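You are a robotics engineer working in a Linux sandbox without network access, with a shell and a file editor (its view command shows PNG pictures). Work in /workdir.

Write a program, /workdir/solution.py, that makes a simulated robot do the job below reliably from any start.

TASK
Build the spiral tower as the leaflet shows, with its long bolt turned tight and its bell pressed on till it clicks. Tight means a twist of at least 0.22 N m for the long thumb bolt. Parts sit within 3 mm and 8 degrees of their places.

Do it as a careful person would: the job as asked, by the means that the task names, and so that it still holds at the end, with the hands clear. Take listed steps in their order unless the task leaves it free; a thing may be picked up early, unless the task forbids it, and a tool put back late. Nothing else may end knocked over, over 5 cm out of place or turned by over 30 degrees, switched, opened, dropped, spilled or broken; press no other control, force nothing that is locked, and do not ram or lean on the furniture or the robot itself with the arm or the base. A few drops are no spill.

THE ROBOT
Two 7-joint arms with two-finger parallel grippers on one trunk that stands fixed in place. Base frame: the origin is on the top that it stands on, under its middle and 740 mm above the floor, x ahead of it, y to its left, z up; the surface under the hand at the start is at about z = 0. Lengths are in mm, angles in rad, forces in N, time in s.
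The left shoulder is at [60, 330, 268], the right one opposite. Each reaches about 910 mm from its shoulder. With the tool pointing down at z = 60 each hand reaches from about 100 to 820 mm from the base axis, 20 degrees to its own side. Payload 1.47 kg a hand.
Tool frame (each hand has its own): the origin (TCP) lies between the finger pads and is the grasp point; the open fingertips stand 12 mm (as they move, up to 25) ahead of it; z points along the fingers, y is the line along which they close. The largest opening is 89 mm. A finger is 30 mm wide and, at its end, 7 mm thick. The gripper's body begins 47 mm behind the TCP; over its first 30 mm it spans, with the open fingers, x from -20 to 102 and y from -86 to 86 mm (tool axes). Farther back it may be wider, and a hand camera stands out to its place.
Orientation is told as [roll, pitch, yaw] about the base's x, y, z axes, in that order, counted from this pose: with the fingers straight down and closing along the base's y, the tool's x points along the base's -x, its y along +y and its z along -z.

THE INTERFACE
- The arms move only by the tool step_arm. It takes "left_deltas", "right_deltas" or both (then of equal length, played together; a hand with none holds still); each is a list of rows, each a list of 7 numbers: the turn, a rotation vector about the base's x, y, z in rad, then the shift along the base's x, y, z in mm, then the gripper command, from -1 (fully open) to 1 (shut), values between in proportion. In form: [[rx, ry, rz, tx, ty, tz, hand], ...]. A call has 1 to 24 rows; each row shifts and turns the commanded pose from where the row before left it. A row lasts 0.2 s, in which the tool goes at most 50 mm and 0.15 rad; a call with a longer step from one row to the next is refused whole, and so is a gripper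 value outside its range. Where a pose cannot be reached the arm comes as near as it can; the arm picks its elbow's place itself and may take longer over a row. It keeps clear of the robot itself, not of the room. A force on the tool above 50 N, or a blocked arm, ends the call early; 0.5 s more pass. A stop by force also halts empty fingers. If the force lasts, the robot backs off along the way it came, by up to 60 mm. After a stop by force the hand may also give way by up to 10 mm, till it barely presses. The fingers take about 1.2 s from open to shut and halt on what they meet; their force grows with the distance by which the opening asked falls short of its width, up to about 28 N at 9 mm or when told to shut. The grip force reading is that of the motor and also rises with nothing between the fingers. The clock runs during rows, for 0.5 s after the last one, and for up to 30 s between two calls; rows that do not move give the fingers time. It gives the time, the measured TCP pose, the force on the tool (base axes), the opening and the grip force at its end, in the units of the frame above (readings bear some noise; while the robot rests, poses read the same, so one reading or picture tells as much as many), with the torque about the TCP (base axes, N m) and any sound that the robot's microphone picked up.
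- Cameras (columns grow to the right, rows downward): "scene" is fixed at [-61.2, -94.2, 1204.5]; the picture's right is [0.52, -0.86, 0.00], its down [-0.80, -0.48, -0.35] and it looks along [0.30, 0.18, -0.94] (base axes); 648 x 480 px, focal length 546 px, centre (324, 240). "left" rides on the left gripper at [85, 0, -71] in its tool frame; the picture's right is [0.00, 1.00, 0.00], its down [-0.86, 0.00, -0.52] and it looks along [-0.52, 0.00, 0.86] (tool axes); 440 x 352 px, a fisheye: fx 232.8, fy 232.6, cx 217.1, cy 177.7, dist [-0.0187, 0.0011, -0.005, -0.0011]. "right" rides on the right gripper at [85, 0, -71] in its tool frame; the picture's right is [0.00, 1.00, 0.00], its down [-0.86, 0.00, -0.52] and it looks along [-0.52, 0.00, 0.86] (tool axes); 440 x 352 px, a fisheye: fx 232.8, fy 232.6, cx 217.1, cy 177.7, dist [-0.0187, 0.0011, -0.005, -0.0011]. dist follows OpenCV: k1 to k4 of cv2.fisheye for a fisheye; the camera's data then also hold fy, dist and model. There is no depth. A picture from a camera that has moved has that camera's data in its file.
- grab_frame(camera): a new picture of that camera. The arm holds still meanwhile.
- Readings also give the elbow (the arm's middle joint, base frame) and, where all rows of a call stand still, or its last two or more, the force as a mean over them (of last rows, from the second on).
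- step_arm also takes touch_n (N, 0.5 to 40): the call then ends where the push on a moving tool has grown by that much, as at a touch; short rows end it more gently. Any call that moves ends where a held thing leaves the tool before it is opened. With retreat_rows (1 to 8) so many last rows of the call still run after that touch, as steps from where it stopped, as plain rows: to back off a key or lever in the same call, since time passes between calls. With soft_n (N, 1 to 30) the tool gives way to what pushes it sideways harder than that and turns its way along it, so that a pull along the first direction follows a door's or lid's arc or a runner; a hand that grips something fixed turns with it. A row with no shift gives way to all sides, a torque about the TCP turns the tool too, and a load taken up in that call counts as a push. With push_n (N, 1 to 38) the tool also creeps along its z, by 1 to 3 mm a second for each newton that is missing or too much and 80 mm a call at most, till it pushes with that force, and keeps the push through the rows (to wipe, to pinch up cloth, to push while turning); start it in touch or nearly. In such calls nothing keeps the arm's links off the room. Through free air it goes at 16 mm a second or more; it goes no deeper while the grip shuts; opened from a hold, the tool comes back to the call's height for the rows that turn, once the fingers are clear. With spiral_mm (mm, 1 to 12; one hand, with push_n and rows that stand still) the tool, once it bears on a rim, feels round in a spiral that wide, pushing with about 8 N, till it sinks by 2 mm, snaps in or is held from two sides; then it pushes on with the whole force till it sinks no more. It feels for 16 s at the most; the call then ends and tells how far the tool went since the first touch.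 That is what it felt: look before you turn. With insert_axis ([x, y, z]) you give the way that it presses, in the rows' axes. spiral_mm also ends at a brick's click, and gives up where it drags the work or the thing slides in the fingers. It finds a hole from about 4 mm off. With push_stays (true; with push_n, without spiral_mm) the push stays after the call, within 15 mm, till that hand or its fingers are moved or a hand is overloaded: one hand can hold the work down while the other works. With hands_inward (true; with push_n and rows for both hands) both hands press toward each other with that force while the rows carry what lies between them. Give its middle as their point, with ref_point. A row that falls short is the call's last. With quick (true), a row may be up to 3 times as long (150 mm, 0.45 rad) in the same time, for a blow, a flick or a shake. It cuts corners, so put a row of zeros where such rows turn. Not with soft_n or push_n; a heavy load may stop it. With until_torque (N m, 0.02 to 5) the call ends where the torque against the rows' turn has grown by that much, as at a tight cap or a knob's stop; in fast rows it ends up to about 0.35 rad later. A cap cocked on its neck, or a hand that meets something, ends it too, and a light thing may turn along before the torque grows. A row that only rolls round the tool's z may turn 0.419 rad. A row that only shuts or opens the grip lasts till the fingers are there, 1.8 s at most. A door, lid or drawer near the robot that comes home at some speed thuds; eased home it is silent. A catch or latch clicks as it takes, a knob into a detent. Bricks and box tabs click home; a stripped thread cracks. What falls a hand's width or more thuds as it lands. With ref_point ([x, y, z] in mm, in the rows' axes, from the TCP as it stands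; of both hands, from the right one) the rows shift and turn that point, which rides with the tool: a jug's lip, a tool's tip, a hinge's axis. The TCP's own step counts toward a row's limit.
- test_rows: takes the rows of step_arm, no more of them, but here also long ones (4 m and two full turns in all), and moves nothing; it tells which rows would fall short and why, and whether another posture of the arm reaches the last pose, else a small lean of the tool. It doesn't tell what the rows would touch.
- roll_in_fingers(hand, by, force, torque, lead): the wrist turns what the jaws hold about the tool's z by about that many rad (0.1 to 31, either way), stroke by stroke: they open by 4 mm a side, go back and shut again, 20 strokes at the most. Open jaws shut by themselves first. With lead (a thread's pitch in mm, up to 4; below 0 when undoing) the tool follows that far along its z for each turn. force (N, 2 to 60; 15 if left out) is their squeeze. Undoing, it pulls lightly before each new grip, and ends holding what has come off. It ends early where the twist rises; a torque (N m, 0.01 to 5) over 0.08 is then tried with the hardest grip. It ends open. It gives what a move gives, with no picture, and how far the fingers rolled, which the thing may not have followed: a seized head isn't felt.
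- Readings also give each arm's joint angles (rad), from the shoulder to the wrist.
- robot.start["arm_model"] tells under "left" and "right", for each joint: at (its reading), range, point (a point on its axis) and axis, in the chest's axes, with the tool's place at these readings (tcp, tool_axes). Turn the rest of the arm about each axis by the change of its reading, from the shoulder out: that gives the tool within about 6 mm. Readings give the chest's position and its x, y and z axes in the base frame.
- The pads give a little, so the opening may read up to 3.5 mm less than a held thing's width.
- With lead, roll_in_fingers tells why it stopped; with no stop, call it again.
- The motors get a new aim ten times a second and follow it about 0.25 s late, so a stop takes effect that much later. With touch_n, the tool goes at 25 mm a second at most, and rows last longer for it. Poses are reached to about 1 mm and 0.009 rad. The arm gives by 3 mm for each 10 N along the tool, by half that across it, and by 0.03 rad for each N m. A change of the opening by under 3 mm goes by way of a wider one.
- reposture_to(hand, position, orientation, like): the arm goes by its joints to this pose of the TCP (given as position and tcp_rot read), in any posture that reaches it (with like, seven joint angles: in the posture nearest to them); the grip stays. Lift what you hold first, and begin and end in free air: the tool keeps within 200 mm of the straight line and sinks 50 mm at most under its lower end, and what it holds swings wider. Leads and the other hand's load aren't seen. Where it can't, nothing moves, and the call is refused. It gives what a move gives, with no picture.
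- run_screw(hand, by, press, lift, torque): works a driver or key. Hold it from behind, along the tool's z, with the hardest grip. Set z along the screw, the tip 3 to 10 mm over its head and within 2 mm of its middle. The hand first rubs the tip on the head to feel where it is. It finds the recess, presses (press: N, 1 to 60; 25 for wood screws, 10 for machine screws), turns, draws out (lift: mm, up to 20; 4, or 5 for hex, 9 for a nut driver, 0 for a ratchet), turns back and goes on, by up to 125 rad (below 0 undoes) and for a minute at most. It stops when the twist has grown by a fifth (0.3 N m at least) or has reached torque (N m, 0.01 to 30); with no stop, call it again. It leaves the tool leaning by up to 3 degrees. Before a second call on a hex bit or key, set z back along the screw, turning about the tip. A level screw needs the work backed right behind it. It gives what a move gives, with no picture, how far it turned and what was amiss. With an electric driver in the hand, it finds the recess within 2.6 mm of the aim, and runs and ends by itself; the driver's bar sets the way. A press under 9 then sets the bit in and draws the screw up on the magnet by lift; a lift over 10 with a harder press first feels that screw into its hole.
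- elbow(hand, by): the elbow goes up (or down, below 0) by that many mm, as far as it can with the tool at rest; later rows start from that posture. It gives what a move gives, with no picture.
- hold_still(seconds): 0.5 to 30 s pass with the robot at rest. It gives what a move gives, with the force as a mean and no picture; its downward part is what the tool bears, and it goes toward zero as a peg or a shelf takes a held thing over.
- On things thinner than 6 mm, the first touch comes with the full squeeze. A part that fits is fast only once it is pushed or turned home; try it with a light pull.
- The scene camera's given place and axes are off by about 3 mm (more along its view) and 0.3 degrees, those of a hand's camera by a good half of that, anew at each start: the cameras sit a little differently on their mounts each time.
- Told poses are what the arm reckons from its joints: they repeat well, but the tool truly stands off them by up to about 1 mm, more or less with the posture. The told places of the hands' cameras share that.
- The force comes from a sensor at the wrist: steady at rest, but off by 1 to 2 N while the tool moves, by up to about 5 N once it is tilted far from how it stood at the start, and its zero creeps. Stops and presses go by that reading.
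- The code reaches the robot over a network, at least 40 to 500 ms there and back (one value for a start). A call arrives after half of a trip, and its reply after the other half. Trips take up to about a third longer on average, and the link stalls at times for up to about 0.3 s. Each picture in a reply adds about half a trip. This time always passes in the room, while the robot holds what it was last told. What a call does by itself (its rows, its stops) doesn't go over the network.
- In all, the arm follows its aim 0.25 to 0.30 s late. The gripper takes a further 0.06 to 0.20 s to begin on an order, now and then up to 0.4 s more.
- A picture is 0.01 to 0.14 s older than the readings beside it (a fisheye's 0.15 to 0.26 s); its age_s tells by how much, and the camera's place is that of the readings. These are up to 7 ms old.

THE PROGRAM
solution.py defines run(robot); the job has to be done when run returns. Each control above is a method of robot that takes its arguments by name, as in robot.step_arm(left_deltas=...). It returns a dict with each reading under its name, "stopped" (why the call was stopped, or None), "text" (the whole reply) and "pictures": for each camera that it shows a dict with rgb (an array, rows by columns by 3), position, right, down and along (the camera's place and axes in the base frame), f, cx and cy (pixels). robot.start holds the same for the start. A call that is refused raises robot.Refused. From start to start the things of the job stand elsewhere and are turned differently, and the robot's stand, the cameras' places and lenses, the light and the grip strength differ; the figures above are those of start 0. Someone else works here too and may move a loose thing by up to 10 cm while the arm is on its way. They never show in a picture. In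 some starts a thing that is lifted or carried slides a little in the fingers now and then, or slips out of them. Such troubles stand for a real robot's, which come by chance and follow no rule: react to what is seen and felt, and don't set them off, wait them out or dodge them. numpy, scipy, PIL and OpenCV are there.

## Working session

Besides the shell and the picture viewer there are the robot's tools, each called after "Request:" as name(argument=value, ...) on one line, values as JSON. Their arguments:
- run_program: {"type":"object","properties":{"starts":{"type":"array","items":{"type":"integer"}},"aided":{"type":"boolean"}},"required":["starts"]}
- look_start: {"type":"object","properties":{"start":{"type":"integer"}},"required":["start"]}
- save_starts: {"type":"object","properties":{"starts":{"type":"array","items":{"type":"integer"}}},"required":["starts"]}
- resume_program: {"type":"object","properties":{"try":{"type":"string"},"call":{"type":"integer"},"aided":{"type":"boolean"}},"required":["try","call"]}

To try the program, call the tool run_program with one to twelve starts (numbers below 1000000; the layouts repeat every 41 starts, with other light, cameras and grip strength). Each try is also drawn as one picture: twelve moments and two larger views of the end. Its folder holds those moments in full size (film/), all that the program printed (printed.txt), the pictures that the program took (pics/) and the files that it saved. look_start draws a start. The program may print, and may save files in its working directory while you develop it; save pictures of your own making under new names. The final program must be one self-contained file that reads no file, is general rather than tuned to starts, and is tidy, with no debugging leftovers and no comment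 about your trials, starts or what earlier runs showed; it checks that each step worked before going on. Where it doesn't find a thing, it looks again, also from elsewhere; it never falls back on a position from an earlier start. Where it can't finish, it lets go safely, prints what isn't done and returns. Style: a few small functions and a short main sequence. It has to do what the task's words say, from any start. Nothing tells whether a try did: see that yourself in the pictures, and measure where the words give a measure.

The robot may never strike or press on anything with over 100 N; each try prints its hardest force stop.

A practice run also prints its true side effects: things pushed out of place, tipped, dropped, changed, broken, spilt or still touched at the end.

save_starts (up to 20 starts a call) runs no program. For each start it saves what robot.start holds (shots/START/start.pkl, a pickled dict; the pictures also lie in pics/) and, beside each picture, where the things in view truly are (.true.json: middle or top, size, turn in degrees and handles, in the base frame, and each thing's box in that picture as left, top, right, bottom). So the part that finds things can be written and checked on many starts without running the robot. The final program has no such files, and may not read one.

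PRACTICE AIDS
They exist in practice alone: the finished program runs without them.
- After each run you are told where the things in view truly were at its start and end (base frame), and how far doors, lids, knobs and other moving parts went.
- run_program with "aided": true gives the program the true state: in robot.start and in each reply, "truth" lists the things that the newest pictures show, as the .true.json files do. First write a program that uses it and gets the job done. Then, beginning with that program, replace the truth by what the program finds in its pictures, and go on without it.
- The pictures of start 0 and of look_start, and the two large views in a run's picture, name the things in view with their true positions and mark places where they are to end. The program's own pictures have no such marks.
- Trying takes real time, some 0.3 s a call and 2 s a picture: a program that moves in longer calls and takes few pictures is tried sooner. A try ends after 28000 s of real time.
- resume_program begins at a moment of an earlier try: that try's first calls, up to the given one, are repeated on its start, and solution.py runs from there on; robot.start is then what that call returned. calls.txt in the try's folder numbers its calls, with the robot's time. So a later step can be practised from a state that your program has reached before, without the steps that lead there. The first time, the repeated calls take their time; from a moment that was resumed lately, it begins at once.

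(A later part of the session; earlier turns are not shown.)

```bash
cd /workdir && ls && wc -l src/*.py
```

```text
base_lib.py
build.sh
ck.py
dev.py
dims.py
exam.py
explore.py
fall.py
fitd.py
harness.py
inject.py
kin.py
kk.py
kv.py
lg
lint.py
pics
py
runs
seg
seg2
shots
sim.py
solution.py
src
start0
stress.py
sub.py
tmp
tr
truth.pkl
vlib.py
why.py
  124 src/a_shapes.py
  173 src/b_parts.py
  198 src/c_vision.py
  276 src/d_find.py
  336 src/e_arm.py
  176 src/f_plan.py
  216 src/g_job.py
  315 src/h_work.py
 1814 total
```

```bash
cd /workdir && cat src/f_plan.py src/b_parts.py
```

```text
# ---------------------------------------------------------------- choosing grips

LOOK_HEIGHT, HOVER, RETREAT = 70.0, 24.0, 55.0
LEANS = np.radians([0, 180, *[side * lean for lean in (15, 25, 35, *range(45, 180, 10)) for side in (1, -1)]])


class Move(NamedTuple):
    cost: float
    arm: Arm
    hold: np.ndarray         # the tool's pose in the part's frame
    width: float
    skew: float = np.inf     # how far the hand leans from the best way of seating the part
    goal: np.ndarray = None
    seats: bool = False      # whether the goal is the part's seat


def skew(kind, hold):
    """Most parts are best seated with an upright hand; the bolt with a leaning one whose camera sees its tip."""
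    return abs(np.arctan2(hold[2, 0], -hold[2, 2]) + 0.7 * (kind is BOLT))


def bite(grip, hold):
    """How far the line that a grip touches reaches into the pads of a hand that holds the part so."""
    x, _, z = apply(inv(hold) @ grip.frame, np.outer(np.linspace(-1, 1, 5), grip.depth * UP)).T
    return np.minimum(fingertip(grip.width) - z, 1.5 * (15 - abs(x))).max()


def holds(part, heights):
    """(cost, hold, width, skew) for each way in which a hand could close on the part as it lies."""
    steepest = 1.4 if part.T[2, 2] < -0.7 else 1.0
    for grip, flip, lean in itertools.product(part.kind.grips, (0, PI), LEANS):
        turn = grip.frame @ pose(yaw=flip, pitch=lean) @ DOWN
        slopes = (part.T @ turn)[2, :3]
        tilt = np.arccos(np.clip(-slopes[2], -1, 1))
        options = []
        for side in (0, 5, -5, 9, -9, 12, -12) if tilt < steepest and abs(slopes[1]) < 0.45 else ():
            T = part.T @ turn @ pose(side, 0, grip.depth - fingertip(grip.width))
            hold = inv(part.T) @ raised(T, max(0, 0.2 - heights.under_hand(T, grip.width)))
            depth = bite(grip, hold)
            if depth > 2.3:
                fits = grip.fits and depth > 4
                cost = 2 * tilt + 10 / depth + abs(side) / 40 + (not fits) * (0.5 + 9 / grip.width)
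                options.append((cost, hold, grip.width, skew(part.kind, turn) if fits else np.inf))
        if options:
            yield min(options, key=lambda option: option[0])


def strain(arm, T, width):
    """How awkward a pose is for the arm, and how near to what the robot shuns: its own body and the columns."""
    q, fingers = arm.solve(T), apply(T, np.concatenate(hand_points(round(width), PLAY)))
    crowding = np.max(np.where(fingers[:, 2:] < 22, 82, 74) - norm(fingers[:, None, :2] - COLUMNS))
    return (max(0, abs(q[6]) - 2.2) + 2 * max(0, 1.1 - q[3], q[3] - 2.9) + abs(q[4]) / 2 + abs(q[0]) / 4
            + max(0, crowding) / 3 + max(0, 55 - arm.gap(q)) / 20)


def pickups(part, arms, heights):
    """The moves that pick the part up, best first; those like one that has been tried come later."""
    options = []
    for (cost, hold, width, lean), arm in itertools.product(holds(part, heights), arms):
        T = part.T @ hold
        if arm.reaches(T, heights, LOOK_HEIGHT):
            away = twist_between(arm.T, raised(T, LOOK_HEIGHT))
            cost += strain(arm, T, width) + min(norm(away[:3]) / 60 + 2 * norm(away[3:]), 0.7)
            cost += sum(0.3 + 0.6 * near(hold, old.hold, 15, 0.6) + near(hold, old.hold, 6, 0.15)
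                        for old in part.tried if old.arm is arm)
            options.append(Move(cost, arm, hold, width, lean))
    return sorted(options, key=lambda move: move.cost)


def cheapest(moves):
    return min(filter(None, moves), key=lambda move: move.cost, default=None)


def first(options):
    return next(filter(None, options), None)


def delivery(move, goal, heights, rise):
    """The move, completed by a goal, or None if its hand cannot let go there."""
    arm, T = move.arm, goal @ move.hold
    if not arm.reaches(T, heights, rise):
        return None
    room = heights.under_hand(T, move.width)
    turn = abs(arm.solve(T)[6] - arm.q[6]) / 8 if arm.load else 0
    cost = move.cost + strain(arm, T, move.width) + turn + max(0, 1 - room / 8) / 2
    return move._replace(cost=cost, goal=goal) if room > 0 else None


def seating(kind, moves, seat, heights, slack=np.inf):
    """The best of the moves that take the part straight to its seat, in any turn that suits it; or None."""
    count, best = kind.turns or 24, None
    for move in moves:
        if move.skew <= slack and (best is None or move.cost < best.cost):
            best = cheapest([best] + [delivery(move, seat @ pose(yaw=2 * PI * i / count), heights, kind.socket + HOVER)
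                                      for i in range(count)])
    return best and best._replace(seats=True)


def free_places(part, rest, heights):
    """The resting pose, moved to bare level patches and turned; those nearest to the arms' best reach first."""
    rest = pose(*-apply(rest, part.kind.shape.corners.mean(0))[:2]) @ rest
    points = apply(rest, part.kind.shape.points[::2])
    spots = itertools.product(range(212, 521, 28), range(-560, 561, 28))
    for x, y in sorted(spots, key=lambda spot: norm(spot - part.middle[:2]) + 2 * abs(spot[0] - 370) + abs(spot[1])):
        for yaw in np.arange(8) * PI / 4 + heading(part.T @ inv(rest)):
            floor = heights.at(apply(pose(x, y, 0, yaw), points), wide=True)
            if floor.max() < TRAY_FLOOR + 0.1 and np.ptp(floor) < 0.1:
                yield pose(x, y, floor[0], yaw) @ rest


def lets_go(move, rest):
    """Whether the hand stays above a bare table when the part that it holds has this pose."""
    fingers, body = (apply(rest @ move.hold, points)[:, 2].min() for points in hand_points(round(move.width), PLAY))
    return fingers > 0 and body > 4 and (rest @ move.hold)[2, 2] < -0.15


def layings(part, moves, rest, heights, tries=640):
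    """For one free place after the other, the best of the moves that let the part go there in this pose."""
    moves = [move for move in moves if lets_go(move, rest)]
    for place in itertools.islice(free_places(part, rest, heights), tries * bool(moves)):
        move = cheapest(delivery(move, place, heights, HOVER + 30) for move in moves[:40]
                        if move.arm.solve(place @ move.hold @ pose(z=-RETREAT)) is not None)
        if move and move.arm.gap(move.arm.solve(place @ move.hold)) > 60:
            yield move


@functools.lru_cache(None)
def tips_to(kind, axis, tilt):
    """The tilt at which a part comes to rest when let go about this far from its usual pose, round a level axis."""
    points = (kind.shape.corners - kind.shape.centre) @ resting_poses(kind)[0][:3, :3].T

    def level(angle):
        return -np.min(np.cos(angle) * points[:, 2] + np.sin(angle) * np.cross(axis, points)[:, 2])

    tilt += 0.1
    while (lower := min(tilt, tilt - 0.05, tilt + 0.05, key=level)) != tilt:
        tilt = lower
    return round(tilt, 1)


def tipping(part, moves, heights, most):
    """A move that lets the part go so that it tips into its usual pose, or at least to less tilt than the most."""
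    kind, usual, options = part.kind, resting_poses(part.kind)[0], []
    for tilt, move, side in itertools.product(np.arange(0, 2.1, 0.1), moves, (1, -1)):
        axis = side * (usual @ move.hold)[:3, 1]
        end = tips_to(kind, tuple(axis.round(2)), tilt)
        rest = grounded(kind, nudged(usual, np.r_[0, 0, 0, tilt * axis]), 15 * (tilt - end > 1.05))
        if end < most and lets_go(move, rest):
            options.append((round(end) + abs(tilt - end) / 2, move, rest))
    options.sort(key=lambda option: option[0])
    return first(first(layings(part, [move], rest, heights, 160)) for _, move, rest in options[:16])


def next_move(part, seat, arms, heights, cleared):
    """The move that takes the part to its seat, else one that makes that easier; cleared is the map without it."""
    kind, usual, moves = part.kind, resting_poses(part.kind)[0], pickups(part, arms, heights)
    askew = kind.turns == 1 and part.T[2, 2] < 0.995

    def after(move):
        moved = Part(kind, move.goal)
        return moved, pickups(moved, arms, Heights([*cleared.solids, moved.tris], cleared.walls))

    for slack in (0.12, 0.65):
        stagings = itertools.islice(layings(part, moves, usual, cleared), 48)
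        best = (seating(kind, [] if askew and slack < 0.5 else moves, seat, cleared, slack)
                or first(move for move in stagings if seating(kind, after(move)[1], seat, cleared, slack)))
        if best:
            return best
    if lies_as_usual(kind, part.T):
        return None
    most = np.arccos(np.clip(usual[2, :3] @ part.T[2, :3], -1, 1)) - 0.3
    shifts = list(itertools.islice(layings(part, moves, grounded(kind, part.T), cleared), 0, 120, 7))
    return (first(move for move in shifts if first(layings(*after(move), usual, cleared)))
            or tipping(part, moves, cleared, most) or first(move for move in shifts if tipping(*after(move), cleared, most)))


# ---------------------------------------------------------------- the parts

def hexed(profile, hexagonal):
    """Like lathe, but the loop's first points sweep hexagons, whose flats face along x."""
    sections = []
    for i in range(24):
        angle, swell = PI / 2 + i * PI / 12, 1 / np.cos((i % 4 - 2) * PI / 12)
        loop = [(r * swell if k < hexagonal else r, z) for k, (r, z) in enumerate(profile)]
        sections.append([(r * np.cos(angle), r * np.sin(angle), z) for r, z in loop])
    return loft(sections, True)


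def boss(bore, z):
    return hexed([(11, z), (11, z + 4.7), (9.8, z + 5.9), (bore + 1.2, z + 5.9), (bore, z + 4.7), (bore, z)], 3)


def hub(bore, radius, height):
    """A bored cylinder with a socket for a boss underneath."""
    return hexed([(11.4, 6.3), (11.4, 0), (radius, 0), (radius, height), (bore, height), (bore, 6.3)], 2)


def star(z0, z1):
    """The bolt's knob, with two of its six lobes along y."""
    outline = [(r, PI / 2 + i * PI / 3 + turn) for i in range(6) for r, turn in ((17, -0.085), (17, 0.085), (13.8, PI / 6))]
    return loft([[(0, 0, z) if axis else (r * np.cos(a), r * np.sin(a), z)
                  for axis, z in ((True, z0), (False, z0), (False, z1), (True, z1))] for r, a in outline], True)


def board(length, width, height, corner=8.0):
    outline = [(sx * (length / 2 - corner) + corner * np.cos(a), sy * (width / 2 - corner) + corner * np.sin(a))
               for k, (sx, sy) in enumerate([(1, 1), (-1, 1), (-1, -1), (1, -1)])
               for a in (k + np.linspace(0, 1, 5)) * PI / 2]
    return loft([[(x, y, z) for x, y in outline] for z in (0, height)])


def half_turn(r0, r1, z0, z1):
    """A strip that sinks by one ramp's height on its way round the -x side."""
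    return loft([[(-r * np.sin(PI * t), r * np.cos(PI * t), z + RAMP_RISE * (1 - t))
                  for r, z in ((r0, z0), (r1, z0), (r1, z1), (r0, z1))] for t in np.linspace(0, 1, 19)])


def trough(y0, y1, z0, z1):
    """A strip that slopes along the chute."""
    return loft([[(x, y, z + fall) for y, z in ((y0, z0), (y1, z0), (y1, z1), (y0, z1))]
                 for x, fall in ((-32.7, 0), (32.7, -4.8))])


def all_round(z, depth, width, count=12, fits=True):
    return [Grip((0, 0, z), PI * i / count, depth, width, fits) for i in range(count)]


def radial(radius, z, degrees, depth, width, fits=True):
    """Grips that close along a radius of the part."""
    return [Grip((radius * np.cos(a), radius * np.sin(a), z), a, depth, width, fits) for a in np.radians(degrees)]


def endwise(length, depth):
    """The grip from end to end of a round part that lies on its side."""
    return [Grip((0, 0, length / 2), 0, depth, length, False, PI / 2)]


class Grip(NamedTuple):
    """Where the pads meet a part: the middle of that line, the way they close, and half the line's length."""
    point: tuple
    angle: float
    depth: float
    width: float
    fits: bool = True   # false for a grip that only serves to move the part about
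    roll: float = 0.0   # how far the line leans from the part's z

    @property
    def frame(self):
        return pose(*self.point, self.angle - PI / 2, 0, self.roll)


@dataclass(eq=False)
class Kind:
    name: str
    colour: str
    shape: Shape
    turns: int           # how often it looks the same in a full turn; 0 if its turn does not matter
    grips: list = ()
    socket: float = 6.0  # how deep it goes onto or into its seat
    coats: list = ()     # colour and triangles of each piece, if not all of one colour
    push: float = 14.0   # the force with which it is seated

    def __post_init__(self):
        self.coats = self.coats or [(self.colour, self.shape.tris)]


RAMP_RISE, BOARD_TOP, TRAY_FLOOR, BOLT_LENGTH = 12.0, 22.0, 4.0, 141.0
TOWER, WELL = pose(-40, 13, BOARD_TOP), pose(60, -32, BOARD_TOP)
RING = pose(yaw=2 * PI / 3) @ pose(45)

BOARD = board(224, 156, BOARD_TOP)
BOSSES = np.concatenate([apply(TOWER, boss(2.6, 0)), box(-18.7, 0.7, -36.8, -27.2, BOARD_TOP, BOARD_TOP + 5),
                         apply(WELL, ring(4.7, 9.5, 0, 6))])
BASE = Kind("base", "wood", Shape(BOARD, BOSSES, spacing=2), 1, coats=[("wood", BOARD), ("black", BOSSES)])
DRUM = Kind("foot drum", "orange", Shape(hub(4.4, 20, 24), boss(4.4, 24)), 6, all_round(16, 8, 39.5) + endwise(30, 8))
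CUP = Kind("catch cup", "white", Shape(
    lathe([(10, 0), (34.4, 0), (34.4, 15), (31.2, 15), (31.2, 3), (10, 3)], 48)), 0,
    all_round(9, 6, 68.5) + radial(31, 10, range(0, 360, 30), 5, 7, False))
CHUTE = Kind("chute", "orange", Shape(
    trough(-10.6, -8, 24, 34), trough(8, 10.6, 24, 34), trough(-9, 9, 24.2, 26.5), box(-19, 11, -10, 10, 0, 21)), 1,
    [Grip((-3, 0, 24), PI / 2, 9, 21), *[Grip((0, y, 27), 0, 4, 65.4, False) for y in (-6, 0, 6)]])
GREEN = Kind("green ramp", "green", Shape(
    hub(4.4, 18, RAMP_RISE), boss(4.4, RAMP_RISE),
    half_turn(34.7, 37.2, 0.3, 10), half_turn(53.2, 55.3, 0.3, 10), half_turn(35.5, 54.5, 0.5, 2),
    *[apply(pose(yaw=a), box(17, 35, -4.3, 4.3, 8.5, 11.9)) for a in (5 * PI / 6, 7 * PI / 6)]), 1,
    radial(18.6, 7, range(140, 221, 20), 5, 73.2) + all_round(14.6, 2.4, 22, 3) + radial(0, 7, (70, 90, 110), 5, 36, False)
    + radial(43.3, 16, (110, 130), 4, 24, False) + radial(43.3, 7, [250], 4, 24, False))
WHITE = replace(GREEN, name="white ramp", colour="white", coats=())
BRACKET = Kind("funnel bracket", "orange", Shape(
    hub(3.4, 17.1, 22), apply(RING, box(-30, -12, -8, 8, 17, 21.9)),
    apply(RING, lathe([(9.3, 16), (15, 16), (15, 22), (10.4, 22), (9.3, 20.9)]))), 1,
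    all_round(15, 7, 34) + all_round(5, 5, 34, fits=False))
COLLAR = Kind("brass collar", "brass", Shape(
    lathe([(4.2, 0), (12.4, 0), (13.3, 0.9), (13.3, 7.1), (12.4, 8), (4.2, 8)])), 0,
    all_round(4.5, 3.5, 26.3) + endwise(8, 6), 0, push=4)
SHAFT = lathe([(0, 0), (2, 0), (2.5, 1.5), (2.5, BOLT_LENGTH), (0, BOLT_LENGTH)], 16)
KNOB = np.concatenate([lathe([(0, BOLT_LENGTH), (6.6, BOLT_LENGTH), (6.6, 145), (0, 145)], 16), star(145, 158)])
BOLT = Kind("thumb bolt", "black", Shape(SHAFT, KNOB), 0,
            [Grip((0, 0, 151), PI / 2, 10, 33)]
            + [Grip((0, 0, z), PI / 2 + aside, depth, 5, False)
               for z in (110, 90, 70, 45, 20) for aside, depth in ((0, 7), (0.32, 4), (-0.32, 4))],
            BOLT_LENGTH, [("black", KNOB), ("steel", SHAFT)], push=4)
POST = Kind("bell post", "black", Shape(lathe(
    [(0, 0), (3.7, 0), (4.4, 0.8), (4.4, 12.7), (6.6, 12.7), (6.6, 35), (2.6, 35), (2.6, 40), (2.3, 41.1), (1.4, 42.1),
     (0, 42.5)], 24), creases=False), 0, all_round(28, 7, 13.5) + endwise(42.5, 5), 12.7, push=10)
FUNNEL = Kind("funnel", "white", Shape(
    lathe([(6.8, 0), (8.8, 0), (8.8, 8), (24.4, 23), (24.4, 32.3), (21, 32.3), (21, 24), (6.8, 9)])), 0,
    all_round(27.3, 5, 48.5) + all_round(4, 4, 17.6, fits=False), 8, [("white", ring(17, 24, 26, 32))], push=8)
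BELL = Kind("bell", "brass", Shape(lathe(
    [(0, 7.7), (6.6, 7.7), (6.6, 15), (15.3, 5), (15.3, 0), (16.6, 0), (16.5, 5), (15.9, 9.5), (13.8, 13.5), (9.7, 17),
     (5.9, 18.5), (5.9, 29.5), (0, 29.5)])), 0,
    all_round(24.5, 5, 12.2) + all_round(4, 4, 33, fits=False), 7, push=34)
KINDS = [BASE, *[GREEN] * 4, *[WHITE] * 3, CUP, FUNNEL, DRUM, CHUTE, BRACKET, COLLAR, BELL, BOLT, POST]

LEAFLET_WIDTH, LEAFLET_LEAN = 400.0, 0.52
LEAFLET = np.concatenate([apply(pose(pitch=LEAFLET_LEAN), box(0, 5, -LEAFLET_WIDTH / 2, LEAFLET_WIDTH / 2, z, z + 15))
                          for z in range(0, 305, 15)])
TRAY = Kind("tray", "blue", Shape(
    box(-150, 150, -146, 146, 0, TRAY_FLOOR), *[box(x, x + 3, -146, 146, 0, 9) for x in (-150, 147)],
    *[box(-147, 147, y, y + 3, 0, 9) for y in (-146, 143)], spacing=4), 4)
HOLDERS = np.concatenate([lathe([(0, 0), (r, 0), (r, top), (0, top)], 12, 99, y)
                          for y, r, top in ((104, 14, 11), (-40, 10, 15), (-106, 11, 42))])
COLUMNS = np.array([(60, -330), (60, 330)])
POSTS = [(0, 0, 48, 125), (-4, -6, 20, 600)] + [(x, y, r, top) for x, y in COLUMNS for r, top in ((65, 12), (51, 330))]
ROBOT = np.concatenate([lathe([(0, 0), (r, 0), (r, top), (0, top)], 16, x, y) for x, y, r, top in POSTS])


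@dataclass(eq=False)
class Step:
    """A part of the leaflet, the part that receives it, and its place in the base's frame."""
    kind: Kind
    onto: Kind
    place: np.ndarray


RAMPS = [DRUM, GREEN, WHITE, GREEN, WHITE, GREEN, WHITE, GREEN]
TOP = raised(TOWER, 24 + 7 * RAMP_RISE)
STEPS = [Step(DRUM, BASE, TOWER),
         Step(CUP, BASE, WELL),
         Step(CHUTE, BASE, pose(-4.6, -32, BOARD_TOP)),
         *[Step(RAMPS[i + 1], RAMPS[i], raised(TOWER, 24 + i * RAMP_RISE) @ pose(yaw=i * PI)) for i in range(7)],
         Step(BRACKET, GREEN, TOP),
         Step(COLLAR, BRACKET, raised(TOP, 22)),
         Step(BOLT, COLLAR, raised(TOP, 30 - BOLT_LENGTH)),
         Step(POST, BASE, raised(WELL, 6 - 12.7)),
         Step(FUNNEL, BRACKET, raised(TOP @ RING, 22 - 8.5)),
         Step(BELL, POST, raised(WELL, 6 + 22.3 - 7.7))]
```

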